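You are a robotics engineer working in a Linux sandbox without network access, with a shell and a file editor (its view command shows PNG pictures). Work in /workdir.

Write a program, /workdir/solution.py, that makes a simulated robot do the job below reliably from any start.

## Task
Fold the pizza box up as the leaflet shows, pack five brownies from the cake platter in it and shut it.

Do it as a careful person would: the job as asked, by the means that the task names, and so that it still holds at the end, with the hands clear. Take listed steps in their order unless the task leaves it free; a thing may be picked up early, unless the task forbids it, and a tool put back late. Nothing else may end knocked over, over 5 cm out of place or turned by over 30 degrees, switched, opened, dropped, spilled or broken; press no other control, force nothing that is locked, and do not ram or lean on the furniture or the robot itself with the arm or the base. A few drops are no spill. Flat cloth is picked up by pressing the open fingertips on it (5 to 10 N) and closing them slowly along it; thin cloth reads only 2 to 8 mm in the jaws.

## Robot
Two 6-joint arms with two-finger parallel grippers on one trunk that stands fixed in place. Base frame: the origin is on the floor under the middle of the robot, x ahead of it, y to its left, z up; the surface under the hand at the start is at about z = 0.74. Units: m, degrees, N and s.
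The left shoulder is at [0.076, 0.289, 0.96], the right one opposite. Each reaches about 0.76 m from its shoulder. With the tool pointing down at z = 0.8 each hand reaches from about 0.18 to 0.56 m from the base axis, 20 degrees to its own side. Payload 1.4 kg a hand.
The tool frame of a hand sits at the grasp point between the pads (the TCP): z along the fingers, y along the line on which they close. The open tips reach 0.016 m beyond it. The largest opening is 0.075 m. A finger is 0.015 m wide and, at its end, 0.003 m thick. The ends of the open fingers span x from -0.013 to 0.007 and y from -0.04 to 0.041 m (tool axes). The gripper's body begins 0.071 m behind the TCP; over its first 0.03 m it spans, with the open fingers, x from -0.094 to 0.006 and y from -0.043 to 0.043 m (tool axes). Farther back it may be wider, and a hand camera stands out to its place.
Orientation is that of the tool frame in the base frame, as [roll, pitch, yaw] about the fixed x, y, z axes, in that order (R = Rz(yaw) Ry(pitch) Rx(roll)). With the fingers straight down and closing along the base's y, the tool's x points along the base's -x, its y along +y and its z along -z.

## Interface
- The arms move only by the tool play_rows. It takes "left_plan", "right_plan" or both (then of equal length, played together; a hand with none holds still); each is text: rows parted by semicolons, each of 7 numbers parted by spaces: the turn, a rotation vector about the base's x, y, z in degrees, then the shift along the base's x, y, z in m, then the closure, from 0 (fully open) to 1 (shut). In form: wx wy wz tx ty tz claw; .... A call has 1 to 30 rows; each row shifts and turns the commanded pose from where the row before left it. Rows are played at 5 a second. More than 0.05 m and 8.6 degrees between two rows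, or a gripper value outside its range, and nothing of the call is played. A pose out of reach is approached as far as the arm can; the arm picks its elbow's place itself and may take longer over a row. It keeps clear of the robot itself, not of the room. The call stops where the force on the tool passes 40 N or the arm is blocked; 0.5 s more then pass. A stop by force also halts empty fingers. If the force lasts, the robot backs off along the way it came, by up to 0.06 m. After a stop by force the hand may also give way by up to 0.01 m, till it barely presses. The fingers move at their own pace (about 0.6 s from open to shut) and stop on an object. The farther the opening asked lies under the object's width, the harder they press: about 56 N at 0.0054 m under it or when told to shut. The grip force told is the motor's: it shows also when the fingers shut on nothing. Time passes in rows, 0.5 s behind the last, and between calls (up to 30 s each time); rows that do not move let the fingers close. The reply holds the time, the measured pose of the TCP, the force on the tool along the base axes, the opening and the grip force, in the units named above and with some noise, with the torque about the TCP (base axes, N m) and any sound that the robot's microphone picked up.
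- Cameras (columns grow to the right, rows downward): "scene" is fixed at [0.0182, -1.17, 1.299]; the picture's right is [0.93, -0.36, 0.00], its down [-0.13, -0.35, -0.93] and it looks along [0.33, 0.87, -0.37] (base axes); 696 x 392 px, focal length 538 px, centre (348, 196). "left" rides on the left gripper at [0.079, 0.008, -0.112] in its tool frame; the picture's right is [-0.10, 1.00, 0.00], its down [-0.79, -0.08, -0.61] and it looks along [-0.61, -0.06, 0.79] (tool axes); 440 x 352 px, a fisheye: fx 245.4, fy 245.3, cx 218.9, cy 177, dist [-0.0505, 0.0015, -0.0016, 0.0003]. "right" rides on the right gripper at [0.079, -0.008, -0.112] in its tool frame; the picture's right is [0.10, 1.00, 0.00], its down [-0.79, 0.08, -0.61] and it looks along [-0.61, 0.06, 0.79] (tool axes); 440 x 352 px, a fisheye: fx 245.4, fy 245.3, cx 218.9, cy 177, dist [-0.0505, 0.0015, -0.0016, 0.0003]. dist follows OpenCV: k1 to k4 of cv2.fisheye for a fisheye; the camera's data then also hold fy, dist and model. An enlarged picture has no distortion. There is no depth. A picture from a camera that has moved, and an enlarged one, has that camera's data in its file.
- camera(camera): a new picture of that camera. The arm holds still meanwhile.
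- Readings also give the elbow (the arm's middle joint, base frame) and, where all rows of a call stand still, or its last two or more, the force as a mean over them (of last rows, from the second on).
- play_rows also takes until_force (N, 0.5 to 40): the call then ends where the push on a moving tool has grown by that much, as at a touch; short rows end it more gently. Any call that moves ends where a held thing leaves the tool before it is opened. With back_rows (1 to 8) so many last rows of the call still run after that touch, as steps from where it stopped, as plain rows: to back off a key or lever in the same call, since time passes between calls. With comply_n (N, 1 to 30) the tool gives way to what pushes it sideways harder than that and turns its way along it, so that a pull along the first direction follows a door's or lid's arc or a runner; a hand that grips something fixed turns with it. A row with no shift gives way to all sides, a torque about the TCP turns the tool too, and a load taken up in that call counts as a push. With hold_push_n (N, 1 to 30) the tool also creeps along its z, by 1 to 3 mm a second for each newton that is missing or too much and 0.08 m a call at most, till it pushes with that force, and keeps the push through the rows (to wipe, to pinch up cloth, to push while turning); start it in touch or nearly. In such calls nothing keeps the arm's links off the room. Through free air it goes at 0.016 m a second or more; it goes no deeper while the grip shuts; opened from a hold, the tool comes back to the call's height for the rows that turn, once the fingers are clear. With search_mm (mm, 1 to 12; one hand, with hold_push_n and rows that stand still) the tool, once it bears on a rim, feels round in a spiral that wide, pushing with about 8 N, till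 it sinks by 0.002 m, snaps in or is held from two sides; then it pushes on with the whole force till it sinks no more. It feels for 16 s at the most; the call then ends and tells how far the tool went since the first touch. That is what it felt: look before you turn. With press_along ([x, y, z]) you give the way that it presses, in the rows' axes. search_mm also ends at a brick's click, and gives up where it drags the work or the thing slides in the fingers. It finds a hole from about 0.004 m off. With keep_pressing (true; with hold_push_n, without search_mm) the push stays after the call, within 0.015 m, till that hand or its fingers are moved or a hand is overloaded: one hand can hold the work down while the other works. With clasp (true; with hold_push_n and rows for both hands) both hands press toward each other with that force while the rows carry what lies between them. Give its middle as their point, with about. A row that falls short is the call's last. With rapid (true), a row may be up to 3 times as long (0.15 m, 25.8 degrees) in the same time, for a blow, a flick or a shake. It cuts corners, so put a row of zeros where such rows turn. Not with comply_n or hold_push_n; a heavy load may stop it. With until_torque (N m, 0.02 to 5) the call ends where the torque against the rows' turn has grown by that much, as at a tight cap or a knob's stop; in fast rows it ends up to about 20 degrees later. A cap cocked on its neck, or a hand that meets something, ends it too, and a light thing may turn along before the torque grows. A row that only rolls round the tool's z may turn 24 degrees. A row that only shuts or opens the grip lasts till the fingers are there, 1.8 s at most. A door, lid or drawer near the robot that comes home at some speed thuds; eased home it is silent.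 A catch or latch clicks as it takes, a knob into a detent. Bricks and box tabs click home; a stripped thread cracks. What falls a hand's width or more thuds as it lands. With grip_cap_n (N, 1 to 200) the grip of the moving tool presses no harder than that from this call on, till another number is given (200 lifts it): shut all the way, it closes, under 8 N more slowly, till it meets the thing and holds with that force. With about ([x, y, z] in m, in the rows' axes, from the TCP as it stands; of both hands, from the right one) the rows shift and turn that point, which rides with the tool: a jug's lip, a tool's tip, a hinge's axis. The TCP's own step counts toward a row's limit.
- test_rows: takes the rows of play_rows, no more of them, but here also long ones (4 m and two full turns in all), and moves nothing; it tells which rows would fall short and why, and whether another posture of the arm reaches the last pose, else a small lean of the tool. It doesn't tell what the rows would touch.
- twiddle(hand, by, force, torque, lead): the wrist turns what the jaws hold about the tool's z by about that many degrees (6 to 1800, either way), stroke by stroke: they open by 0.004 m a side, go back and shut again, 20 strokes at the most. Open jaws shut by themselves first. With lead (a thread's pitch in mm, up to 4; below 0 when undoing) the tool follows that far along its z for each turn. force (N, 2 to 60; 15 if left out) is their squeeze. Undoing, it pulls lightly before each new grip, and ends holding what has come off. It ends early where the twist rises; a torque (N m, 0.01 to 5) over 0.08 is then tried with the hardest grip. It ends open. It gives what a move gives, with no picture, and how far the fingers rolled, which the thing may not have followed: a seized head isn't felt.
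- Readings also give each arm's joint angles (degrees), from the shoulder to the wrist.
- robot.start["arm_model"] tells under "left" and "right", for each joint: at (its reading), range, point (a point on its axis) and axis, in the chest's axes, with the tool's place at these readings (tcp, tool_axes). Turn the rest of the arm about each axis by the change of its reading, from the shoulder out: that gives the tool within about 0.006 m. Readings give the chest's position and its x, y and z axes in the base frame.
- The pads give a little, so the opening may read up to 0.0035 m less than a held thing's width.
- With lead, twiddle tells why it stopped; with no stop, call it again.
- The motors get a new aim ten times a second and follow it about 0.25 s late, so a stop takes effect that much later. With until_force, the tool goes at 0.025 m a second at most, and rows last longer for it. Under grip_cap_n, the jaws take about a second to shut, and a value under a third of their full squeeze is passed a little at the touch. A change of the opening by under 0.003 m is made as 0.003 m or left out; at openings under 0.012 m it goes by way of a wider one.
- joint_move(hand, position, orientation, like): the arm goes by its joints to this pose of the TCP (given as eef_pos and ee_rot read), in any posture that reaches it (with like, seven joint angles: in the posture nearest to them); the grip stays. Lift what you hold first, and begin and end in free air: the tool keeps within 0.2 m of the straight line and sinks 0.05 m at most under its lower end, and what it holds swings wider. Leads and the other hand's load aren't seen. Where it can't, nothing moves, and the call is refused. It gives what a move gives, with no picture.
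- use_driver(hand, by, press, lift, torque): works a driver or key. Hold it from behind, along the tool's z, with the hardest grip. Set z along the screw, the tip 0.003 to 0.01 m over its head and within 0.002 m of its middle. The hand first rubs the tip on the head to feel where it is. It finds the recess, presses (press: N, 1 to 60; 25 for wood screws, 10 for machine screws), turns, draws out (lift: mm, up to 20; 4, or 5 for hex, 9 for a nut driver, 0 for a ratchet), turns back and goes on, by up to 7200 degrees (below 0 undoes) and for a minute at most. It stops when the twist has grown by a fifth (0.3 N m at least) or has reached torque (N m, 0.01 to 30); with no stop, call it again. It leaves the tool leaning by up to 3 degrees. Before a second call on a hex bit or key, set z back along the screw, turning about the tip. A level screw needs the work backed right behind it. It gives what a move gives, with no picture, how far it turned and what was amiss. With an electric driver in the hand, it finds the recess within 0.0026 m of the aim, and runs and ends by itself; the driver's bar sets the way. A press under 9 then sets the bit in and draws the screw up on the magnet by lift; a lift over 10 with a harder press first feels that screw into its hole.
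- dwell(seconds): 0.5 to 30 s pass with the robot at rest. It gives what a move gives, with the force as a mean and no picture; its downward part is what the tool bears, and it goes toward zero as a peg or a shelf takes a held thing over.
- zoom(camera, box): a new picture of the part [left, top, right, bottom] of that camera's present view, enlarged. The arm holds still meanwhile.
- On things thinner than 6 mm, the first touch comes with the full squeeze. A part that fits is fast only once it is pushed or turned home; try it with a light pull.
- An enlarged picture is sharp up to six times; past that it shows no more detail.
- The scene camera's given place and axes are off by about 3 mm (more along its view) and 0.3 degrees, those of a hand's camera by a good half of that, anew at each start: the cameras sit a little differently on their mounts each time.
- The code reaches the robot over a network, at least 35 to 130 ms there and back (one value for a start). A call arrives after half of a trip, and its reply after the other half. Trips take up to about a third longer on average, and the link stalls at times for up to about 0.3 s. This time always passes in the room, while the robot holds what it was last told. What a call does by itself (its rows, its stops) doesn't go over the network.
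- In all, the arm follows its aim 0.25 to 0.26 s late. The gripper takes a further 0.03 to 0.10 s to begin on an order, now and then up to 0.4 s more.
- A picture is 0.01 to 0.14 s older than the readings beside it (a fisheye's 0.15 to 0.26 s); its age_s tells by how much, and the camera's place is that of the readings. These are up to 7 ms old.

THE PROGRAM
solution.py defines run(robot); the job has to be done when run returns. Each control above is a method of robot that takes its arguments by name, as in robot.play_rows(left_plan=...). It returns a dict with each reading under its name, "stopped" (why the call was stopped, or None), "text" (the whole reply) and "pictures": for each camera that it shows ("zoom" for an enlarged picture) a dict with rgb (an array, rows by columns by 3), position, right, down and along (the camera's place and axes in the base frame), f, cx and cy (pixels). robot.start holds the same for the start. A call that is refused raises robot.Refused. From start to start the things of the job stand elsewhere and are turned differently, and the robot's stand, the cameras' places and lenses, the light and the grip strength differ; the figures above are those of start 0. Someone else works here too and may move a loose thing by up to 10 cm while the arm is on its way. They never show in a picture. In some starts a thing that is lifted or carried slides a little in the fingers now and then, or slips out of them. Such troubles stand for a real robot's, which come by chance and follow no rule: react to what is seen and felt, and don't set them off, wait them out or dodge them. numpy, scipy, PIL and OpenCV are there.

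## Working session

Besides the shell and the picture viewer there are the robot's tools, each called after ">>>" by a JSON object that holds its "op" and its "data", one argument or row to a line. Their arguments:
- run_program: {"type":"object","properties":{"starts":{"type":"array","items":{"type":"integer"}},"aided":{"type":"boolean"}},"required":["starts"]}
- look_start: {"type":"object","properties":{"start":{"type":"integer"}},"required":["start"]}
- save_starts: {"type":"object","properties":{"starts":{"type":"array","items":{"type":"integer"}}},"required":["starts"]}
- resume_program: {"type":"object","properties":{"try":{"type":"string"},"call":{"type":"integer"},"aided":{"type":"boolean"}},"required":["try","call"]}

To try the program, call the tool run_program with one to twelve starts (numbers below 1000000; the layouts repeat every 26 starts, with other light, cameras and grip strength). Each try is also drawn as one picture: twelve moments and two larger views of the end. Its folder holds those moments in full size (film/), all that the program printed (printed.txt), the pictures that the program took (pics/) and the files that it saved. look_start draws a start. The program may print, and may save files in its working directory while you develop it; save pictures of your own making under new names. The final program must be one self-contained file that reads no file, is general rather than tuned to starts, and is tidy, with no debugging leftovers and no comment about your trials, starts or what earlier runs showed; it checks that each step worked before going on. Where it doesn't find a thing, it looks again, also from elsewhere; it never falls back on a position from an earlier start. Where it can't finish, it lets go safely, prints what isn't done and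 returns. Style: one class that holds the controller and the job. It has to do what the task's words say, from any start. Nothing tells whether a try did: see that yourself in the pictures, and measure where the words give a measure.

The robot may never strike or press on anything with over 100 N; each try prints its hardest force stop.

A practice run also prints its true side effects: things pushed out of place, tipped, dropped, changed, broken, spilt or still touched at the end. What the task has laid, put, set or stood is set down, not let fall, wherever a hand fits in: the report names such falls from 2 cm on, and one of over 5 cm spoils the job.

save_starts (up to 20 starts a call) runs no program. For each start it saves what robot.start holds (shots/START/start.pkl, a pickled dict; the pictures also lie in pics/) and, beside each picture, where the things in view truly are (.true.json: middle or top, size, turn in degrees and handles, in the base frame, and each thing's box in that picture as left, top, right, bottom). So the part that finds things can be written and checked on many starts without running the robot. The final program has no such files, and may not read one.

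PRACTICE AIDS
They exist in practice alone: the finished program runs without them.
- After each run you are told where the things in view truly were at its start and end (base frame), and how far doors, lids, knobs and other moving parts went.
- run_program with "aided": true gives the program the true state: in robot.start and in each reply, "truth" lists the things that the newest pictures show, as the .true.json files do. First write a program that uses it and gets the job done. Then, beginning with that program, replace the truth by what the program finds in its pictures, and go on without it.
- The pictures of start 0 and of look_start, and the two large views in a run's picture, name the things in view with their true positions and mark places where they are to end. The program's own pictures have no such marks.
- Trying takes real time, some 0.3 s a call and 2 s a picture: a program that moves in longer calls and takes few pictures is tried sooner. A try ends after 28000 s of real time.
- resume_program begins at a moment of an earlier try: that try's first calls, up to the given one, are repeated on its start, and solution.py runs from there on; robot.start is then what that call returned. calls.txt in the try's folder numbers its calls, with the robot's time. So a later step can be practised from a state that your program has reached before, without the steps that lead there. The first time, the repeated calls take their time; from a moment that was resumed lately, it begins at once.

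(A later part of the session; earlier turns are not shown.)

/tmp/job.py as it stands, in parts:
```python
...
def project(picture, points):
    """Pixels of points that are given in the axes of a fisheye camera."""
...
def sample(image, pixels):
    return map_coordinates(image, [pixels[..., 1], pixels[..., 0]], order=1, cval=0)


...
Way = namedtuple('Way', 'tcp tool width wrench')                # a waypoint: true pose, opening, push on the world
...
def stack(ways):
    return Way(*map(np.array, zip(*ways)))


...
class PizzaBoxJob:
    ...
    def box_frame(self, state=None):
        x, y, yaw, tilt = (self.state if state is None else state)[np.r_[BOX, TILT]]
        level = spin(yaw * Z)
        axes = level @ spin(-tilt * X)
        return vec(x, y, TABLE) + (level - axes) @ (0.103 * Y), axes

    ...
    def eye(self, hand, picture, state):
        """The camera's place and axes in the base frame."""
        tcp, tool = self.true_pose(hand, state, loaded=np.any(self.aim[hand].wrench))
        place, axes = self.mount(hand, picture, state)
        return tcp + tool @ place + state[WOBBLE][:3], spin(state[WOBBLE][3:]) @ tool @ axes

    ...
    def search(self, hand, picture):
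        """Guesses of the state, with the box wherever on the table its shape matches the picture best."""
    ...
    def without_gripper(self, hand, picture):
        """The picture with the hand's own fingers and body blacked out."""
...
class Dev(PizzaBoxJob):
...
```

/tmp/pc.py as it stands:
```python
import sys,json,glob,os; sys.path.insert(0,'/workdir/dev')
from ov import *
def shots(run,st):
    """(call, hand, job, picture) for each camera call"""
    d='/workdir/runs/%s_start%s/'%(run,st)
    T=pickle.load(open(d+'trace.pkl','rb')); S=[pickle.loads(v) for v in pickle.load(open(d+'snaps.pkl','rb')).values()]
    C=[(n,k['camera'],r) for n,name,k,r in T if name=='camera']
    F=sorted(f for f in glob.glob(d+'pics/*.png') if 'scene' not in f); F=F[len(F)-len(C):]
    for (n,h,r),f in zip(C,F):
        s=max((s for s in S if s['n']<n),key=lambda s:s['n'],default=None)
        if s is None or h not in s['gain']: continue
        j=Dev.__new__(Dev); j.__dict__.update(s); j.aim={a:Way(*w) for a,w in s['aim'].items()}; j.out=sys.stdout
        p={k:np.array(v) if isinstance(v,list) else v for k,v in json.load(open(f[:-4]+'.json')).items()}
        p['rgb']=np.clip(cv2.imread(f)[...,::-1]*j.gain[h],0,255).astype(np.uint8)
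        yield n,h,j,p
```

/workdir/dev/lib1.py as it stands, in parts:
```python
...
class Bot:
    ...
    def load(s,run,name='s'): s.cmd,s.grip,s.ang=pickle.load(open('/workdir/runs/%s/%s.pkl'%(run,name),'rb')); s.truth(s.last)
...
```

```bash
cd /workdir; cat src/b_see.py
```

```text
class GiveUp(Exception):
    """The job cannot be carried on."""


Way = namedtuple('Way', 'tcp tool width wrench')                # a waypoint: true pose, opening, push on the world
# One way to do a step: phases() gives lists of waypoints, and braced tells that the other hand holds the box down.
Choice = namedtuple('Choice', 'cost hand phases braced', defaults=[False])


def stack(ways):
    return Way(*map(np.array, zip(*ways)))


def between(start, end, share):
    """The waypoint at this share of the straight way from one to another."""
    tcp, width, wrench = (start[k] + share * (end[k] - start[k]) for k in (0, 2, 3))
    return Way(tcp, spin(share * rotvec_of(end.tool @ start.tool.T)) @ start.tool, width, wrench)


def gripping(way):
    return way._replace(width=0)


def lifted(way, height):
    """The same pose, so much higher and touching nothing."""
    return way._replace(tcp=way.tcp + height * Z, wrench=0 * way.wrench)


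class PizzaBoxJob:
    """Estimates where the box and the hands truly are, moves the soft arms, and does the job."""

    def __init__(self, robot):
        self.robot, self.reading = robot, robot.start
        self.root = {hand: vec(0.06, y, 0) + robot.start['chest position'] for hand, y in zip(HANDS, (0.3, -0.3))}
        self.state = np.zeros(TILT + 1)
        self.state[BOX] = 0.4, 0, 0
        self.spread = np.diag(np.r_[ARM_SPREAD, ARM_SPREAD, 0.2, 0.2, 0.5, [0.003] * len(HINGES), WOBBLE_SPREAD, 0] ** 2)
        self.sighted, self.loose, self.clicks, self.holding = set(), [], 0, False
        self.table_edge = self.platter_edge = None
        self.lag, self.shy = {hand: np.zeros(6) for hand in HANDS}, dict.fromkeys(HANDS, 0.003)
        self.aim, self.command, self.joints, self.gain, self.bracing = {}, {}, {}, {}, set()
        for hand in HANDS:
            self.rebase(hand, self.width(hand), stopped=True)

    # ------------------------------------------------------------ where things are

    def width(self, hand):
        return self.reading[hand + '_grip_width']

    def read_pose(self, hand):
        return (np.array(self.reading[hand + '_eef_pos']),
                Rotation.from_euler('xyz', self.reading[hand + '_ee_rot'], degrees=True).as_matrix())

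    def true_pose(self, hand, state=None, loaded=False):
        """The TCP's pose in the base frame, with the arm's errors taken out of the reading."""
        errors = (self.state if state is None else state)[ARM[hand]]
        q = inverse(self.root[hand], *self.read_pose(hand))[0]
        jacobian, weight = forward(self.root[hand], q)[2:4]
        q = q + errors[:6] + errors[6:12] * weight
        if loaded:
            q = q + FLEX * jacobian.T @ np.r_[self.reading[hand + '_contact_force'], self.reading[hand + '_ft_torque']] / STIFFNESS
        return forward(self.root[hand] + errors[12:15], q)[:2]

    def box_frame(self, state=None):
        x, y, yaw, tilt = (self.state if state is None else state)[np.r_[BOX, TILT]]
        level = spin(yaw * Z)
        axes = level @ spin(-tilt * X)
        return vec(x, y, TABLE) + (level - axes) @ (0.103 * Y), axes

    def in_box(self, hand, tip):
        """Where a point of the tool is in the box frame, and the tool's orientation there."""
        tcp, tool = self.true_pose(hand, loaded=True)
        origin, axes = self.box_frame()
        return (tcp + tool @ tip - origin) @ axes, axes.T @ tool

    def angle(self, hinge):
        return np.degrees(self.state[FOLDS][HINGES.index(hinge)])

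    def doubt(self, hinge):
        index = FOLDS.start + HINGES.index(hinge)
        return np.degrees(np.sqrt(self.spread[index, index]))

    def reset(self, index, value, spread):
        """Put a fresh guess in the place of a part of the state."""
        index = np.atleast_1d(np.arange(len(self.state))[index])
        self.state[index] = value
        self.spread[index, :] = self.spread[:, index] = 0
        self.spread[index, index] = np.square(spread)

    def expect(self, hinge, degrees, spread):
        self.reset(FOLDS.start + HINGES.index(hinge), np.radians(degrees), np.radians(spread))

    def disturb(self, shift=0.006, degrees=2):
        """The box has been touched and may have slid by about so much."""
        self.spread[BOX, BOX] += np.diag(vec(shift, shift, np.radians(degrees)) ** 2)
        self.spread[FOLDS, FOLDS] += np.diag(np.radians(1.5 * (self.state[FOLDS] > 0.1)) ** 2)

    def mount(self, hand, picture, state):
        """The camera's place and axes in the tool frame."""
        tcp, tool = self.read_pose(hand)
        errors = state[ARM[hand]]
        axes = tool.T @ np.stack([picture['right'], picture['down'], picture['along']], 1)
        return (picture['position'] - tcp) @ tool + errors[15:18], spin(errors[18:21]) @ axes

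    def eye(self, hand, picture, state):
        """The camera's place and axes in the base frame."""
        tcp, tool = self.true_pose(hand, state, loaded=np.any(self.aim[hand].wrench))
        place, axes = self.mount(hand, picture, state)
        return tcp + tool @ place + state[WOBBLE][:3], spin(state[WOBBLE][3:]) @ tool @ axes

    def eye_in_box(self, hand, picture, state):
        place, axes = self.eye(hand, picture, state)
        origin, box = self.box_frame(state)
        return (place - origin) @ box, box.T @ axes

    def slopes(self, function, state, hand):
        """Derivatives of a function of the state, by the entries that bear on this hand's camera."""
        value = function(state)
        result = np.zeros((len(value), len(state)))
        for index in np.r_[ARM[hand], BOX, WOBBLE, TILT]:
            nudged = state.copy()
            nudged[index] += 1e-5
            result[:, index] = (function(nudged) - value) / 1e-5
        return result

    def solve(self, state, slopes, misses, weights):
        """One step of the iterated Kalman filter: the state and spread that explain the misses at state."""
        information = slopes.T @ (slopes * weights[:, None])
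        spread = np.linalg.solve(np.eye(len(state)) + self.spread @ information, self.spread)
        step = spread @ (slopes.T @ (weights * (misses + slopes @ (state - self.state))))
        return self.state + step, (spread + spread.T) / 2

    def learn_fingertips(self, hand, picture):
        """Calibrate the camera's mount on the two fingertips, if both are seen against the card."""
        tips = np.array([[0.0058, side * (self.width(hand) / 2 + 0.002), 0.0148] for side in (-1, 1)])

        def pixels(state):
            place, axes = self.mount(hand, picture, state)
            return project(picture, (tips - place) @ axes).ravel()

        planes = colour_planes(picture['rgb'])
        found = [find_fingertip(planes, pixel) for pixel in pixels(self.state).reshape(2, 2)]
        if all(pixel is not None for pixel in found):
            misses = np.ravel(found) - pixels(self.state)
            if np.abs(misses).max() < 11:
                self.state, self.spread = self.solve(self.state, self.slopes(pixels, self.state, hand), misses,
                                                     1 / vec(2, 1, 2, 1) ** 2)

    def fit(self, hand, picture, state, reaches):
        """Fit the box's outline to a picture, from a first guess: state, spread, share and count of matches."""
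        planes = colour_planes(picture['rgb'])
        spread = self.spread
        for reach in reaches:
            place, axes = self.eye_in_box(hand, picture, state)
            shape = fold_blank(state[FOLDS])
            panel, point, aside, along, bare = outline_from(shape, place)
            panel, point, aside, along = panel[bare], point[bare], aside[bare], along[bare]
            pixel = project(picture, (point - place) @ axes)
            gradient = np.stack([project(picture, (point + 1e-5 * e - place) @ axes) - pixel for e in np.eye(3)], -1) / 1e-5
            normal = np.einsum('nij,nj->ni', gradient, along)[:, ::-1] * [-1, 1]
            normal *= (np.sign(np.einsum('ni,nij,nj->n', normal, gradient, aside)) / np.linalg.norm(normal, axis=1))[:, None]
            offset, found, clear = find_edges(planes, pixel, normal, reach)
            if found.sum() < 12:
                return state, spread, 0, 0
            pull = np.einsum('ni,nij->nj', normal, gradient)[found]
            panel, point, offset = panel[found], point[found], offset[found]

            def pose(trial):
                moved, turned = self.eye_in_box(hand, picture, trial)
                return np.r_[moved, rotvec_of(turned @ axes.T)]

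            slopes = -np.c_[pull, cross(point - place, pull)] @ self.slopes(pose, state, hand)
            for number, hinge in enumerate(HINGES):
                rotation, shift = shape[0][number + 1], shape[1][number + 1]
                swing = cross(rotation @ cross(PANELS[hinge].outward, Z), point - rotation @ PANELS[hinge].hinge - shift)
                slopes[:, FOLDS.start + number] = (pull * swing).sum(1) * MOVED_BY[panel, number]
            better = state
            for _ in range(3):
                left = offset - slopes @ (better - state)
                weights = 1 / (1 + (left / (reach / 4)) ** 2) / max(1.2, reach / 2) ** 2
                better, spread = self.solve(state, slopes, offset, weights)
            state = better
        matches = np.sum(np.abs(left) < 1.5)
        return state, spread, matches / max(np.sum(clear | found), 1), matches

    def from_above(self, hand, picture, height, corner, size, pitch):
        """The picture as laid on a level plane: rows run along the base's x and columns along its y."""
        place, axes = self.eye(hand, picture, self.state)
        rows, columns = np.indices(size)
        points = np.stack([corner[0] + rows * pitch, corner[1] + columns * pitch, np.full(size, TABLE + height)], -1)
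        pixels = project(picture, (points - place) @ axes).astype(np.float32)
        return cv2.remap(picture['rgb'], pixels[..., 0], pixels[..., 1], cv2.INTER_LINEAR)

    def search(self, hand, picture):
        """Guesses of the state, with the box wherever on the table its shape matches the picture best."""
        pitch, corner, half = 0.005, vec(-0.3, -0.85), 90
        _, warmth, light = colour_planes(self.from_above(hand, picture, CARD, corner, (280, 340), pitch))
        evidence = np.where(warmth > 0.13, 1, np.where(light > DARK, -1, 0)).astype(np.float32)
        eye = self.eye_in_box(hand, picture, self.state)[0]
        grid = np.stack([*(np.indices((2 * half + 1,) * 2) - half) * pitch, np.zeros((2 * half + 1,) * 2)], -1)
        shadow = np.isfinite(cast(fold_blank(self.state[FOLDS]), eye, grid.reshape(-1, 3) - eye))
        shadow = shadow.reshape(grid.shape[:2]).astype(np.float32)
        template = 2 * shadow - cv2.dilate(shadow, np.ones((9, 9)))
        guesses = []
        for yaw in range(-60, 61, 4):
            turned = cv2.warpAffine(template, cv2.getRotationMatrix2D((half, half), yaw, 1), template.shape)
            _, score, _, (column, row) = cv2.minMaxLoc(cv2.matchTemplate(evidence, turned, cv2.TM_CCORR))
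            guesses.append((score, *(corner + (vec(row, column) + half) * pitch), np.radians(yaw)))
        return max(guesses)[1:]

    def scan(self, hand, picture, state, hinge):
        """Try all the angles that a hinge may have: the one whose silhouette and edges agree best with the picture,
        and how sure that is."""
        _, warmth, light = colour_planes(picture['rgb'])
        contrast = cv2.morphologyEx(np.log(light + 20), cv2.MORPH_GRADIENT, np.ones((4, 4)))
        edginess = (np.minimum(contrast / 0.25, 1) - 0.45) * (cv2.erode(warmth, np.ones((7, 7))) > 0.1)
        place, axes = self.eye_in_box(hand, picture, state)
        number, steps = HINGES.index(hinge), np.linspace(-3, 3, 61)
        angles = np.clip(self.angle(hinge) + self.doubt(hinge) * steps, -40 * ('ear' in hinge), 178)
        shapes = [fold_blank(np.where(np.arange(len(HINGES)) == number, angle, state[FOLDS])) for angle in np.radians(angles)]
        moved = MOVED_BY[RIM_PANEL, number]
        owner = RIM_PANEL[moved]
        edges, insets = ([apply(turns[owner], points[moved]) + shifts[owner] - place for turns, shifts in shapes]
                         for points in (RIM_POINT, RIM_POINT - 0.002 * RIM_OUT))
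        rays = np.concatenate(insets)[::3]
        pixels = project(picture, rays @ axes)
        evidence = np.where(sample(warmth, pixels) > 0.13, 1, np.where(sample(light, pixels) > DARK, -1, 0))
        scores = vec(*(evidence @ np.isfinite(cast(shape, place, rays)) / 2
                       + 2 * sample(edginess, project(picture, edge @ axes)) @ (cast(shape, place, edge) > 0.96)
                       for shape, edge in zip(shapes, edges))) - steps ** 2
        best = angles[scores.argmax()]
        return best, np.sqrt(np.average((angles - best) ** 2, weights=np.exp((scores - scores.max()) / 2)) + 9)

    def without_gripper(self, hand, picture):
        """The picture with the hand's own fingers and body blacked out."""
        rgb, (place, axes) = picture['rgb'].copy(), self.mount(hand, picture, self.state)
        for side in (-1, 1):
            corners = (FINGER + self.width(hand) / 2 * Y) * [1, side, 1]
            edges = np.linspace(corners[:, None], corners, 9).reshape(-1, 3)
            cv2.fillConvexPoly(rgb, cv2.convexHull(project(picture, (edges - place) @ axes).astype(np.int32)), 0)
        rgb[250:, 90:375] = 0
        return {**picture, 'rgb': rgb}

    def observe(self, hand, picture):
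        """Update the estimate from a picture. Tells whether the box was found in it."""
        picture = self.without_gripper(hand, picture)
        self.reset(WOBBLE, 0, WOBBLE_SPREAD)
        kept = self.state, self.spread
        for anew in (True,) if hand not in self.sighted else (False, True):
            self.state, self.spread, state = (part.copy() for part in (*kept, kept[0]))
            if anew:
                state[BOX] = self.search(hand, picture)
                if hand in self.sighted or not self.sighted or np.linalg.norm((state - self.state)[BOX] * [1, 1, 0.3]) > 0.06:
                    self.reset(BOX, state[BOX], vec(0.03, 0.03, 0.1))
            state = self.fit(hand, picture, state, (28, 20, 12, 7) if anew else (14, 8, 5))[0]
            for hinge in HINGES:
                if self.doubt(hinge) > 5:
                    self.expect(hinge, *self.scan(hand, picture, state, hinge))
                    state[FOLDS][HINGES.index(hinge)] = np.radians(self.angle(hinge))
            state, spread, share, matches = self.fit(hand, picture, state, (7, 4, 3, 3))
            if share > (0.6 if anew else 0.5) and matches > (50 if anew else 25):
                self.state, self.spread = state, spread
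                self.sighted.add(hand)
                return True
        self.state, self.spread = kept
        return False

    def find_brownies(self, hand, picture, height, near, reach):
        """The brownies that lie so high over the table, within reach (x, y) of a place: x, y, yaw and certainty."""
        pitch, corner = 0.002, near - reach - BROWNIE[0]
        view = self.from_above(hand, picture, height + BROWNIE[2], corner, tuple((2 * (near - corner) / pitch).astype(int)), pitch)
        return find_squares(find_cake(view), round(BROWNIE[0] / pitch)) * [pitch, pitch, 1, 1] + [*corner, 0, 0]
```

```bash
cd /tmp; cat > /tmp/bal.py <<'E'
from pc import *
np.set_printoptions(precision=2,suppress=True,linewidth=200)
def firsts(run,st,upto=30):
    d='/workdir/runs/%s_start%s/'%(run,st)
    T=pickle.load(open(d+'trace.pkl','rb')); S=[pickle.loads(v) for v in pickle.load(open(d+'snaps.pkl','rb')).values()]
    C=[(n,k['camera'],r) for n,name,k,r in T if name=='camera']
    F=sorted(f for f in glob.glob(d+'pics/*.png') if 'scene' not in f); F=F[len(F)-len(C):]
    end=int(re.search(r'MARK stage1 #(\d+)',open(d+'log.txt').read()).group(1))
    fin=min((s for s in S if s['n']>end),key=lambda s:s['n'])
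    for (n,h,r),f in zip(C,F):
        if n>end: break
        s=max((s for s in S if s['n']<n),key=lambda s:s['n'],default=None)
        if s is None: continue
        j=Dev.__new__(Dev); j.__dict__.update(s); j.aim={a:Way(*w) for a,w in s['aim'].items()}; j.out=sys.stdout
        p={k:np.array(v) if isinstance(v,list) else v for k,v in json.load(open(f[:-4]+'.json')).items()}
        p['rgb']=cv2.imread(f)[...,::-1].copy()
        yield n,h,j,p,fin
w=lambda c:(c[0]-c[2])/(c[0]+c[2]+8)
g=lambda c:(c[1]-(c[0]+c[2])/2)/(c[1]+4)
if __name__=='__main__':
 for run in sys.argv[1:]:
  for d in sorted(glob.glob('/workdir/runs/%s_*'%run)):
    st=int(d.split('start')[1]); seen=set(); o=''
    for n,h,j,p,fin in firsts(run,st):
        if h in seen or n<3: continue
        seen.add(h); j.state=fin['state']; q=j.without_gripper(h,p)
        org,ax=j.box_frame(); place,axes=j.eye(h,p,j.state)
        def col(P):
            px=project(p,(org+P@ax.T-place)@axes); c=np.stack([sample(q['rgb'][...,k].astype(float),px) for k in range(3)],-1); c=c[c.min(1)>5]; return np.median(c,0)
        card=col(np.array([[x,y,.003] for x in np.arange(-.08,.08,.01) for y in np.arange(-.3,.15,.01)]))
        table=col(np.array([[x,y,0] for x in np.arange(-.08,.12,.01) for y in (*np.arange(.235,.29,.005),*np.arange(-.46,-.41,.005))]))
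        G=fin['gain'][h]
        o+=' | %s card %s tab %s > w %.2f g %.2f L%d cw %.2f'%(h[0],card.astype(int),table.astype(int),w(table*G),g(table*G),(table*G).max(),w(card*G))
    print(st,o,flush=True)
E
python3 bal.py 095 096 097
```

```text
52  | l card [244 203 162] tab [153 145 158] > w 0.07 g -0.02 L141 cw 0.28 | r card [223 184 137] tab [140 134 138] > w 0.04 g -0.01 L135 cw 0.26
53  | l card [237 201 153] tab [164 160 156] > w 0.08 g 0.02 L154 cw 0.26 | r card [223 190 143] tab [154 149 141] > w 0.09 g 0.02 L155 cw 0.26
54  | l card [208 166 117] tab [132 126 123] > w 0.02 g -0.00 L139 cw 0.27 | r card [179 146 102] tab [112 111 108] > w 0.02 g 0.01 L137 cw 0.26
55  | l card [222 189 140] tab [137 138 141] > w 0.03 g -0.00 L134 cw 0.26 | r card [191 157 116] tab [122 119 120] > w 0.04 g 0.01 L134 cw 0.27
56  | l card [233 197 146] tab [155 148 146] > w 0.08 g -0.00 L142 cw 0.27 | r card [238 204 155] tab [160 155 158] > w 0.07 g -0.01 L145 cw 0.27
57  | l card [216 190 153] tab [142 142 151] > w 0.07 g 0.00 L144 cw 0.26 | r card [253 219 172] tab [175 168 173] > w 0.09 g -0.02 L152 cw 0.27
58  | l card [254 208 143] tab [164 151 134] > w 0.08 g 0.01 L142 cw 0.26 | r card [244 196 131] tab [154 145 133] > w 0.03 g 0.00 L140 cw 0.26
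59  | l card [231 196 139] tab [153 151 146] > w 0.05 g -0.01 L143 cw 0.27 | r card [223 185 127] tab [142 136 131] > w 0.04 g -0.01 L138 cw 0.27
60  | l card [225 184 126] tab [120 117 113] > w 0.02 g -0.01 L116 cw 0.27 | r card [193 157 109] tab [129 127 124] > w 0.00 g -0.00 L151 cw 0.26
61  | l card [178 144 107] tab [114 111 115] > w 0.01 g 0.01 L145 cw 0.26 | r card [176 145 109] tab [110 108 113] > w 0.02 g -0.00 L137 cw 0.26
62  | l card [204 169 121] tab [128 122 119] > w 0.05 g -0.01 L136 cw 0.26 | r card [157 133  99] tab [100  98 101] > w 0.03 g -0.01 L138 cw 0.26
63  | l card [236 194 139] tab [135 122 115] > w 0.09 g -0.01 L126 cw 0.26 | r card [253 206 144] tab [173 154 148] > w 0.08 g -0.04 L150 cw 0.27
64  | l card [209 172 120] tab [132 127 123] > w 0.03 g -0.00 L138 cw 0.26 | r card [203 165 114] tab [143 121 111] > w 0.11 g -0.05 L151 cw 0.26
65  | l card [208 175 129] tab [133 127 123] > w 0.07 g 0.01 L138 cw 0.26 | r card [207 179 140] tab [131 132 141] > w 0.04 g 0.00 L135 cw 0.26
66  | l card [215 166 115] tab [130 117 112] > w 0.04 g -0.01 L131 cw 0.27 | r card [183 150 106] tab [120 116 115] > w 0.03 g -0.01 L142 cw 0.27
67  | l card [234 189 129] tab [146 135 126] > w 0.06 g -0.01 L137 cw 0.27 | r card [222 183 128] tab [154 145 138] > w 0.06 g -0.01 L146 cw 0.27
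68  | l card [231 193 140] tab [155 148 148] > w 0.05 g -0.02 L144 cw 0.27 | r card [234 197 141] tab [154 148 145] > w 0.05 g -0.01 L145 cw 0.26
69  | l card [173 135  95] tab [102  95  94] > w 0.02 g -0.01 L129 cw 0.27 | r card [234 184 129] tab [145 136 134] > w 0.01 g -0.00 L136 cw 0.26
70  | l card [221 182 133] tab [134 127 127] > w 0.04 g -0.01 L134 cw 0.26 | r card [208 169 121] tab [128 120 118] > w 0.04 g -0.00 L134 cw 0.26
71  | l card [223 181 125] tab [141 133 128] > w 0.04 g -0.01 L138 cw 0.26 | r card [229 189 134] tab [158 150 140] > w 0.06 g 0.01 L151 cw 0.26
73  | l card [251 211 152] tab [164 155 147] > w 0.08 g -0.00 L144 cw 0.26 | r card [250 224 161] tab [166 170 163] > w 0.08 g -0.02 L148 cw 0.28
74  | l card [232 164 103] tab [150 124 109] > w 0.03 g -0.01 L142 cw 0.26 | r card [192 153 104] tab [127 121 115] > w 0.02 g 0.00 L144 cw 0.26
75  | l card [240 202 145] tab [154 148 143] > w 0.06 g -0.00 L140 cw 0.27 | r card [224 187 132] tab [146 140 136] > w 0.05 g -0.01 L138 cw 0.27
76  | l card [253 208 133] tab [121 113 101] > w 0.04 g -0.02 L105 cw 0.26 | r card [181 149  96] tab [113 108  98] > w 0.04 g -0.01 L132 cw 0.27
61  | l card [176 142 106] tab [113 109 114] > w 0.02 g 0.00 L145 cw 0.26 | r card [177 145 109] tab [109 108 113] > w 0.02 g 0.01 L136 cw 0.26
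63  | l card [237 194 140] tab [135 124 115] > w 0.09 g 0.01 L126 cw 0.26 | r card [253 206 144] tab [173 153 147] > w 0.08 g -0.04 L150 cw 0.27
64  | l card [209 172 120] tab [132 127 123] > w 0.03 g -0.01 L138 cw 0.27 | r card [202 165 113] tab [142 121 111] > w 0.11 g -0.05 L150 cw 0.26
68  | l card [234 195 141] tab [156 148 148] > w 0.05 g -0.01 L143 cw 0.27 | r card [235 198 141] tab [154 148 145] > w 0.05 g -0.01 L145 cw 0.26
71  | l card [223 181 125] tab [142 134 129] > w 0.04 g -0.01 L139 cw 0.27 | r card [230 189 134] tab [158 150 140] > w 0.06 g 0.01 L151 cw 0.26
77  | l card [254 225 163] tab [166 154 149] > w 0.10 g -0.05 L144 cw 0.26 | r card [252 213 154] tab [159 155 154] > w 0.05 g -0.01 L138 cw 0.27
78  | l card [221 192 144] tab [137 139 145] > w 0.04 g -0.00 L136 cw 0.26 | r card [198 163 120] tab [127 123 126] > w 0.03 g -0.01 L138 cw 0.27
79  | l card [219 188 145] tab [140 146 157] > w 0.02 g 0.01 L143 cw 0.27 | r card [211 166 120] tab [146 135 123] > w 0.08 g 0.04 L154 cw 0.27
80  | l card [236 193 131] tab [144 133 123] > w 0.06 g -0.02 L133 cw 0.26 | r card [227 172 112] tab [151 130 117] > w 0.05 g -0.02 L145 cw 0.26
81  | l card [198 161 111] tab [129 124 121] > w 0.02 g -0.02 L141 cw 0.26 | r card [205 165 115] tab [141 136 134] > w 0.02 g -0.01 L144 cw 0.26
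82  | l card [253 227 164] tab [188 178 172] > w 0.12 g -0.05 L163 cw 0.28 | r card [222 181 123] tab [144 136 128] > w 0.04 g -0.01 L139 cw 0.26
84  | l card [213 176 128] tab [122 116 115] > w 0.05 g -0.01 L127 cw 0.26 | r card [218 191 148] tab [142 142 150] > w 0.05 g -0.01 L146 cw 0.26
```

```bash
cd /workdir; wc -l src/*.py; cp -r src /tmp/src_30; cat src/h_pack.py
```

```text
   375 src/a_head.py
   274 src/b_see.py
   195 src/c_move.py
   184 src/d_job.py
   251 src/e_two.py
   157 src/f_wall.py
   165 src/g_lid.py
   192 src/h_pack.py
   105 src/i_shut.py
     4 src/z_run.py
  1902 total

    # ------------------------------------------------------------ packing the brownies

    # Two columns of slots: X, the Y where a brownie comes down, and the Y that it is then moved up to.
    SLOTS = [(x, *ys) for ys in ((-0.045, -0.059), (0.012, -0.009), (0.055, 0.041)) for x in (0.04, -0.04)]
    GENTLE = 2.8                                           # the force that holds a brownie without a dent

    def easiest(self, choices, clear=True, least=-np.inf):
        """The choice whose waypoints are best within reach and clear of the box, or None if none scores the least."""
        rim, best = self.obstacles(), (least, None)
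        for choice in sorted(choices, key=lambda choice: choice.cost):
            if 12 - choice.cost > best[0]:
                ways = stack(choice.phases())
                margin = min(self.margin(choice.hand, ways).min(), self.leeway(ways, rim).min() if clear else np.inf)
                best = max(best, (min(margin, 12, 3 * margin) - choice.cost, choice), key=lambda entry: entry[0])
        return best[1]

    @staticmethod
    def astride(spot, heading, pitch, short, width, up=0.0):
        """The jaws are astride of a brownie that stands on spot, their tips so far short of its middle."""
        tool = attitude(heading, pitch)
        tip = spot + (up + 0.001 + 0.007 * sin(pitch)) * Z - short * turn(Z, heading)[:, 0]
        return Way(tip - tool @ TIP, tool, width, np.zeros(6))

    def pick_ways(self, heading, pitch, short, spot):
        """Waypoints to look at a brownie from higher up and from close by, to stand astride of it and to lift it."""
        at = partial(self.astride, spot, heading, pitch, short)
        return [self.astride(spot, heading, pitch, short + 0.06 * sin(pitch) ** 2, 0.07, 0.11), at(0.07, 0.04), at(0.07), at(0.047, 0.032)]

    def place_ways(self, heading, pitch, short, slot):
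        """Waypoints to bring a brownie over a slot, down, up to its neighbour and to let go."""
        origin, axes = self.box_frame()
        down, home = (origin + axes @ vec(slot[0], y, CARD) for y in slot[1:])
        return [self.astride(spot, heading + np.degrees(self.state[BOX][2]), pitch, short, width, up) for spot, width, up in (
            (down, 0.047, 0.085), (down, 0.047, 0.005), (home, 0.047, 0.004), (home, 0.047, 0.001), (home, 0.062, 0.001))]

    def spot_brownie(self, hand, near, reach):
        """Look for the brownie that is nearest to a spot: its spot and yaw, and how its spot shifts with its height."""
        picture = self.snap(hand)
        found = self.find_brownies(hand, picture, near[2] - TABLE, near[:2], vec(reach, reach))
        found = found[(found[:, 3] > 0.6) & (self.is_inside(found) == self.is_inside(near[None]))]
        if not len(found):
            return None
        x, y, yaw, _ = found[np.linalg.norm(found[:, :2] - near[:2], axis=1).argmin()]
        ray = self.eye(hand, picture, self.state)[0] - vec(x, y, near[2] + BROWNIE[2])
        return vec(x, y, near[2]), yaw, ray / ray[2]

    def pick(self, spot, yaw):
        """Lift the brownie that is near a spot. Tells which hand holds it and how, or None."""
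        for _ in range(3):
            turns = (0,) if spot[0] > self.platter_edge else (0, 90, -90)
            choice = self.easiest([
                Choice(0.12 * pitch + 0.4 * abs(skew) + 500 * short + 0.01 * abs(quarter), hand,
                       partial(self.pick_ways, yaw + quarter + skew, pitch, short, spot))
                for hand, quarter, skew, pitch, short in product(HANDS, turns, (0, 7, -7, 14, -14), range(8, 57, 6), (0, 0.009))], least=-30)
            if not choice:
                return None
            hand, grip = choice.hand, choice.phases.args[:3]
            self.park(OTHER[hand])
            self.glide(hand, choice.phases()[0], 0.01)
            first = self.spot_brownie(hand, spot, 0.12)
            if not first:
                return None
            planned, (spot, yaw, slope) = vec(*spot[:2], yaw / 400), first
            if np.abs(planned - [*spot[:2], yaw / 400]).max() > 0.03:
                continue
            self.settle({hand: self.pick_ways(*grip, spot)[1:2]}, 0.004)
            second = self.spot_brownie(hand, spot, 0.04)
            if not second:
                continue
            parallax = second[2] - slope                   # the two views differ if the hand's height is not as reckoned
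            rise = np.clip(parallax @ (spot - second[0]) / (parallax @ parallax + 0.1), -0.008, 0.008)
            if np.linalg.norm(spot - second[0] - rise * parallax) > 0.014:
                continue
            spot = second[0] + second[2] * [rise, rise, np.clip(rise, -0.004, 0.002)]
            _, close, around, up = self.pick_ways(*grip, spot)
            self.settle({hand: [close]}, 0.003)
            self.move({hand: [around]}, step=0.015, still=1)
            self.set_jaws(hand, 0, self.GENTLE)
            if self.width(hand) > 0.0455:                  # they have stalled by rubbing on the platter
                self.set_jaws(hand, 0, self.GENTLE + 1)
            if self.holds(hand):
                self.settle({hand: [gripping(up)]}, 0.008, step=0.02)
                if self.holds(hand):
                    return hand, *grip[1:]
            self.set_jaws(hand, around.width, self.GENTLE)
            self.move({hand: [lifted(around, 0.075)]}, grip_cap_n=200)
        return None

    def set_jaws(self, hand, width, cap):
        """Tell the jaws an opening in one go: part of the way shut, they would squeeze a soft thing too hard."""
        self.move({hand: [self.aim[hand]._replace(width=width)] * 2}, step=1, still=2, grip_cap_n=cap)

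    def holds(self, hand):
        return 0.034 < self.width(hand) < 0.053

    def carry_ways(self, start, above, share, height, aside):
        """Waypoints to carry a brownie at some height to beside the box, with this share of the hand's turn, and then
        over the wall to a waypoint. It crosses the wall from so far aside of that waypoint."""
        origin, axes = self.box_frame()
        along = (above.tcp + above.tool @ TIP - origin) @ axes[:, 1] + aside
        beside = self.way(vec(0.16, along, height), axes.T @ between(start, above, share).tool, above.width)
        begin, over = (lifted(way, max((to.tcp + to.tool @ TIP - way.tcp - way.tool @ TIP)[2], 0))
                       for way, to in ((start, beside), (beside, above)))
        return [between(*ends, part) for ends in ((begin, beside), (over, above)) for part in np.linspace(0, 1, 5)]

    def carry(self, hand, above):
        """Take the brownie that a hand holds to a waypoint over the box. It stays low till it is beside the box."""
        start = self.aim[hand]._replace(width=above.width)
        if self.in_box(hand, TIP)[0][0] > 0.15:
            ways = self.easiest([
                Choice(100 * height + 30 * aside - share, hand, partial(self.carry_ways, start, above, share, height, aside * SIDE[hand]))
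                for share, height, aside in product((0, 0.3, 0.6, 1), (0.045, 0.065, 0.09, 0.13), (0, 0.04, 0.08, 0.13, 0.19))]).phases()
            self.move({hand: [gripping(ways[0]), gripping(ways[4])]})
            over = ways[5]
        else:
            over = self.over_the_box(hand, above)[0]
        if self.holds(hand):
            self.settle({hand: [gripping(over)]}, 0.01, step=0.025)
            self.settle({hand: [gripping(above)]}, 0.005)

    def place(self, hand, picked, short, slot):
        """Set the brownie that a hand holds, picked at some pitch, down in a slot."""
        choice = self.easiest([Choice(0.2 * abs(pitch - picked) + 0.1 * pitch, hand, partial(self.place_ways, heading, pitch, short, slot))
                               for heading, pitch in product((90, -90), range(0, 46, 5))])
        above, down, *home, released = choice.phases()
        self.carry(hand, above)
        if self.holds(hand):
            self.move({hand: [gripping(down)]}, step=0.02, still=1)
            self.move({hand: [gripping(way) for way in home]}, step=0.01, still=1)
        self.set_jaws(hand, released.width, self.GENTLE)
        self.move({hand: [lifted(self.aim[hand], 0.08)]}, grip_cap_n=200)
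        self.disturb(0.002, 0.5)

    def on_floor(self, brownies):
        """Where brownies (rows that begin with x, y) are in the box frame."""
        origin, axes = self.box_frame()
        return (brownies[:, :2] - origin[:2]) @ axes[:2, :2]

    def is_inside(self, brownies):
        return np.abs(self.on_floor(brownies)).max(1) < 0.09

    def is_packed(self, brownies):
        """Which brownies lie in one of the box's columns, clear of where the lid's wings and flap go."""
        across, along = self.on_floor(brownies).T
        return (np.abs(np.abs(across) - 0.04) < 0.02) & (np.abs(along + 0.01) < 0.067)

    def look_in(self, hand):
        """The brownies that are seen in the box."""
        choice = self.easiest([Choice(0.1 * pitch + 2 * np.linalg.norm(rotvec_of(attitude(heading) @ self.aim[hand].tool.T)), hand,
                                      lambda tool=attitude(heading, pitch): [self.way(NONE, tool, OPEN, 0.21 * Z)])
                               for heading, pitch in product((90, 45, 0, -45, -90), (0, 10, 20, 30))])
        self.glide(hand, choice.phases()[0])
        found = self.find_brownies(hand, self.look(hand), CARD, self.state[BOX][:2], vec(0.11, 0.11))
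        return found[self.is_inside(found)]

    def note_brownies(self, hand, picture):
        """Add the brownies that a picture shows outside the box to those that are known."""
        for brownie in self.find_brownies(hand, self.without_gripper(hand, picture), PLATTER, vec(0.48, 0), vec(0.3, 0.42)):
            if brownie[3] > 0.6 and not self.is_inside(brownie[None])[0]:
                self.loose = [known for known in self.loose if np.linalg.norm(known[:2] - brownie[:2]) > 0.042] + [brownie]

    def seek_brownies(self):
        """Look over the platter and the table with both hands."""
        self.loose = []
        for hand in HANDS:
            self.park(OTHER[hand])
            for x, pitch in ((min(self.platter_edge - 0.17, 0.48), 35), (0.33, 0)):
                self.overhead(hand, x, 0.1, 0.24, -10, pitch)
                self.note_brownies(hand, self.snap(hand))

    def pack(self):
        """Bring brownies into the box till five are seen in it."""
        inside, self.loose = np.zeros((0, 4)), []
        for _ in range(12):
            taken = self.on_floor(inside[self.is_packed(inside)])
            free = [slot for slot in self.SLOTS if np.all(np.any(np.abs(taken - slot[:2]) > (0.062, 0.046), 1))]
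            astray = inside[~self.is_packed(inside)]
            if not self.loose and not len(astray):
                self.seek_brownies()
            self.loose.sort(key=lambda brownie: -brownie[1])
            if not free or not (self.loose or len(astray)):
                break
            x, y, yaw, _ = astray[0] if len(astray) else self.loose.pop()
            held = self.pick(vec(x, y, TABLE + (PLATTER if x > self.platter_edge else 0.002)), yaw)
            if held:
                self.place(*held, free[0])
            inside = self.look_in(held[0] if held else 'left' if y > 0 else 'right')
            if len(inside) >= 5 and self.is_packed(inside).all():
                return
        if len(inside) < 5:
            raise GiveUp('only %d brownies are in the box' % len(inside))
```

```bash
cd /workdir; cat dev/lg.sh; W=170 dev/lg.sh 097 84 264 380 | head -150
```

```text
#!/bin/bash
# lg.sh RUN START FROM TO [regex]: compact log
awk -v a=$3 -v b=$4 '/^#[0-9]+ /{n=substr($1,2)+0} n>=a&&n<=b' /workdir/runs/$1_start$2/log.txt | grep -E "${5:-.}" | sed -E 's/ g[0-9]{2} / /g; s/ g0 / /g; s/ w0.0//g; s/ w7[45]\.[0-9]//g; s/(left|right) hand out of reach.*(would meet the|joint) ([a-z0-9]+).*short by ([0-9.]+) m.*/OOR \3 \4/; s/ t[0-9]+ / /; s/:[0-9]+//; s/ cpu.*//; s/[a-zA-Z]+~-?[01]\(-?[012]\)±[0-9]+ ?//g; s/ +/ /g' | cut -c1-${W:-150}
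#264 press_wal B322,117,-1.0 |l -6,102,85 F1,-1,-1 
MARK stage6 #264 WT=89 IW=90 FW=89 fFE=90 nFE=90 BW=21 fS=90 nBE=91 nS=90 FL=78 nW=93 fBE=98 fW=93
#265 overhead |l 7,-21,223 F1,0,-0 
#267 overhead |l 28,-22,228 F-2,1,-1 
#269 park |l -4,325,227 F1,0,1 
#270 overhead |r 9,-223,228 F1,1,1 
#272 overhead |r 28,-225,224 F-1,-1,-2 
#274 pick |r 204,-367,123 w71.0 F0,-0,1 
#276 pick |r 202,-364,50 w71.0 F-1,-0,1 
#278 pick |r 201,-360,49 w71.0 F-1,0,0 
#279 pick |r 203,-361,12 w71.0 F0,-1,1 
#280 set_jaws |r 202,-361,8 w42.8 g4 F0,-0,2 
#281 pick |r 200,-361,36 w42.8 g3 F-0,0,-0 
#283 carry |r 158,-177,45 F-3,-2,0 
#283 carry |r 158,-177,45 F-3,-2,0 
#284 set_jaws |r 158,-174,46 w62.4 F-1,-0,0 
#285 place |r 158,-175,121 w62.4 F1,1,0 
#286 look_in |r 0,-64,181 F1,1,0 
#287 look_in SEE r ok 0.83 182 est 304,122,-0.2 FW~91(89)±1 WT~82(89)±4 IW~92(90)±5 BW~22(21)±3 FL~75(78)±8 fS~90(90)±1 fFE~85(90)±2 fBE~94(98)±3 fW~95(93)±4 nS~90(90)±1 
#288 pick |r 203,-281,125 w72.0 F2,0,-0 
#290 pick |r 201,-283,47 w72.0 F1,1,-0 
#292 pick |r 200,-284,45 w72.0 F-1,-0,-1 
#293 pick |r 202,-285,9 w68.9 F-0,-0,1 
#294 set_jaws |r 203,-285,6 w44.0 g3 F1,1,2 
#296 pick |r 199,-284,37 F-0,0,-1 
#296 pick |r 199,-284,37 F-0,0,-1 
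#297 set_jaws |r 201,-283,38 w69.9 F2,1,0 
#298 pick |r 201,-284,78 w69.9 F1,0,-1 
#299 pick |r 200,-284,115 w69.9 F2,1,0 
#301 pick |r 197,-285,49 w69.9 F0,1,1 
#303 pick |r 197,-287,46 w69.9 F-0,0,0 
#304 pick |r 198,-285,10 w69.9 F1,-0,0 
#305 set_jaws BW=20 |r 197,-286,7 w47.5 g2 F1,-0,1 
#306 set_jaws |r 197,-286,7 w44.0 g4 F0,-0,1 
#307 pick |r 195,-287,34 w44.0 g3 F1,-0,-2 
#308 carry |r 157,-177,43 w44.0 g3 F-3,-2,0 
#309 carry |r 157,-175,84 w44.0 g3 F-1,0,-1 
#310 carry |r 37,-46,87 w44.0 g3 F-1,-2,-0 
#311 place |r 41,-44,10 w44.0 g4 F0,1,0 
#312 place B322,116,-1.0 |r 39,-57,5 w40.6 g7 F-2,1,3 
#313 set_jaws |r 39,-61,2 w61.6 F0,0,0 
#314 place |r 40,-61,82 w61.6 F-1,1,-2 
#315 look_in |r 2,-66,180 w73.6 F1,2,0 
#316 look_in SEE r ok 0.83 184 est 305,122,-0.3 FW~91(89)±1 WT~78(89)±4 IW~96(90)±3 BW~20(20)±3 FL~75(78)±8 fS~90(90)±1 fFE~84(90)±2 fBE~94(98)±4 fW~95(93)±5 nS~90(90)±1 
#317 pick |r 199,-211,115 w69.6 F3,1,0 
#319 pick |r 200,-206,52 w69.6 F-0,-1,1 
#321 pick |r 195,-204,43 w69.6 F0,0,-1 
#322 pick |r 200,-204,46 w69.6 F-1,-0,-0 
#323 pick |r 199,-203,7 w69.6 F1,-0,0 
#324 set_jaws |r 197,-204,5 w41.6 g4 F-0,-0,2 
#325 pick |r 195,-205,31 w41.4 g3 F-0,-0,-1 
#326 carry |r 161,-175,42 w41.4 g3 F3,1,-1 
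#327 carry |r 158,-176,85 w41.4 g3 F-0,-1,-2 
#328 carry |r -42,-47,86 w41.4 g4 F-0,-1,0 
#329 place |r -39,-44,11 w41.4 g3 F0,0,0 
#330 place |r -40,-58,4 w41.6 g4 F0,2,2 
#331 set_jaws B323,116,-1.0 |r -43,-59,3 w61.5 F-0,2,1 
#332 place |r -40,-60,83 w61.6 F-1,-1,-1 
#333 look_in |r 2,-65,182 F0,-1,0 
#334 look_in SEE r ok 0.85 191 est 307,121,-0.3 FW~90(89)±1 WT~74(89)±4 IW~97(90)±4 BW~20(20)±3 FL~75(78)±9 fS~89(90)±1 fFE~83(90)±2 fBE~94(98)±4 fW~95(93)±5 nS~90(90)±1 
#335 park |r -2,-572,222 F1,-2,-0 
#336 pick |l 187,-135,117 w69.0 F2,-1,-1 
#338 pick |l 198,-133,48 w69.0 F2,-2,0 
#340 pick |l 199,-131,45 w69.0 F2,-1,1 
#341 pick |l 199,-131,8 w69.0 F-1,-1,3 
#342 set_jaws |l 200,-130,8 w44.9 g2 F-0,-0,3 
#343 pick |l 196,-126,26 w44.9 g2 F-2,1,-1 
#344 pick |l 200,-131,39 w45.1 g3 F2,-1,-0 
#345 carry |l 158,13,40 w41.3 g4 F-0,0,-1 
#346 carry |l 157,14,85 w41.3 g3 F1,-0,-1 
#347 carry |l 39,13,88 w41.3 g3 F1,-0,-2 
#348 place |l 38,12,10 w41.4 g4 F-0,0,-0 
#349 place |l 39,-7,7 w41.3 g3 F0,1,2 
#350 set_jaws |l 37,-6,5 w62.4 F-1,1,1 
#351 place |l 39,-8,83 w62.4 F-0,1,-0 
#352 look_in |l -1,1,192 w73.4 F-2,1,-1 
#353 look_in SEE l ok 0.83 123 est 307,122,-0.3 FW~89(89)±1 WT~74(89)±5 IW~97(90)±4 BW~23(20)±3 L~5(-0)±4 FL~75(78)±9 fS~89(90)±1 fFE~83(90)±3 fBE~94(98)±4 fW~95(93)±6 nS
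#354 pick |l 193,-56,116 w70.4 F3,-2,0 
#356 pick |l 195,-53,49 w70.4 F-0,0,1 
#358 pick |l 196,-55,44 w70.4 F-1,1,1 
#359 pick |l 197,-55,7 w70.4 F1,0,0 
#360 set_jaws |l 199,-54,7 w42.4 g4 F1,-1,4 
#361 pick |l 193,-51,29 w42.3 g3 F-1,0,-1 
#362 pick |l 197,-56,36 w42.3 g3 F-0,-0,-1 
#363 carry |l 160,12,42 w42.3 g3 F2,-1,-1 
#364 carry |l 158,13,86 w42.3 g3 F-1,0,-1 
#365 carry |l -38,12,92 w42.3 g4 F1,0,-0 
#366 place |l -41,11,11 w42.3 g3 F-0,-1,-0 
#367 place |l -40,-7,7 w42.3 g3 F0,1,0 
#368 set_jaws |l -40,-6,6 w62.3 F-0,1,1 
#369 place |l -39,-6,86 w62.3 F0,1,-0 
#370 look_in |l 0,-1,194 w73.4 F-1,0,-1 
#371 look_in SEE l ok 0.91 134 est 308,124,-0.1 FW~90(89)±1 WT~73(89)±5 IW~97(90)±4 BW~25(20)±3 L~8(-0)±3 FL~75(78)±10 fS~89(90)±1 fFE~83(90)±3 fBE~94(98)±5 fW~95(93)±7 n
#372 overhead |l 4,-26,229 w73.4 F1,0,0 
#374 overhead |l 23,-23,225 w73.4 F-2,1,-1 
#376 park |l -5,326,226 w73.4 F1,1,1 
#377 overhead |r 3,-222,228 F1,1,1 
#379 overhead |r 22,-225,223 F-2,-1,-2 
GIVEUP only 4 brownies are in the box
MARK stop #380 WT=89 IW=90 FW=89 fFE=90 nFE=90 BW=20 fS=90 nBE=91 nS=90 FL=78 nW=93 fBE=98 fW=93
```

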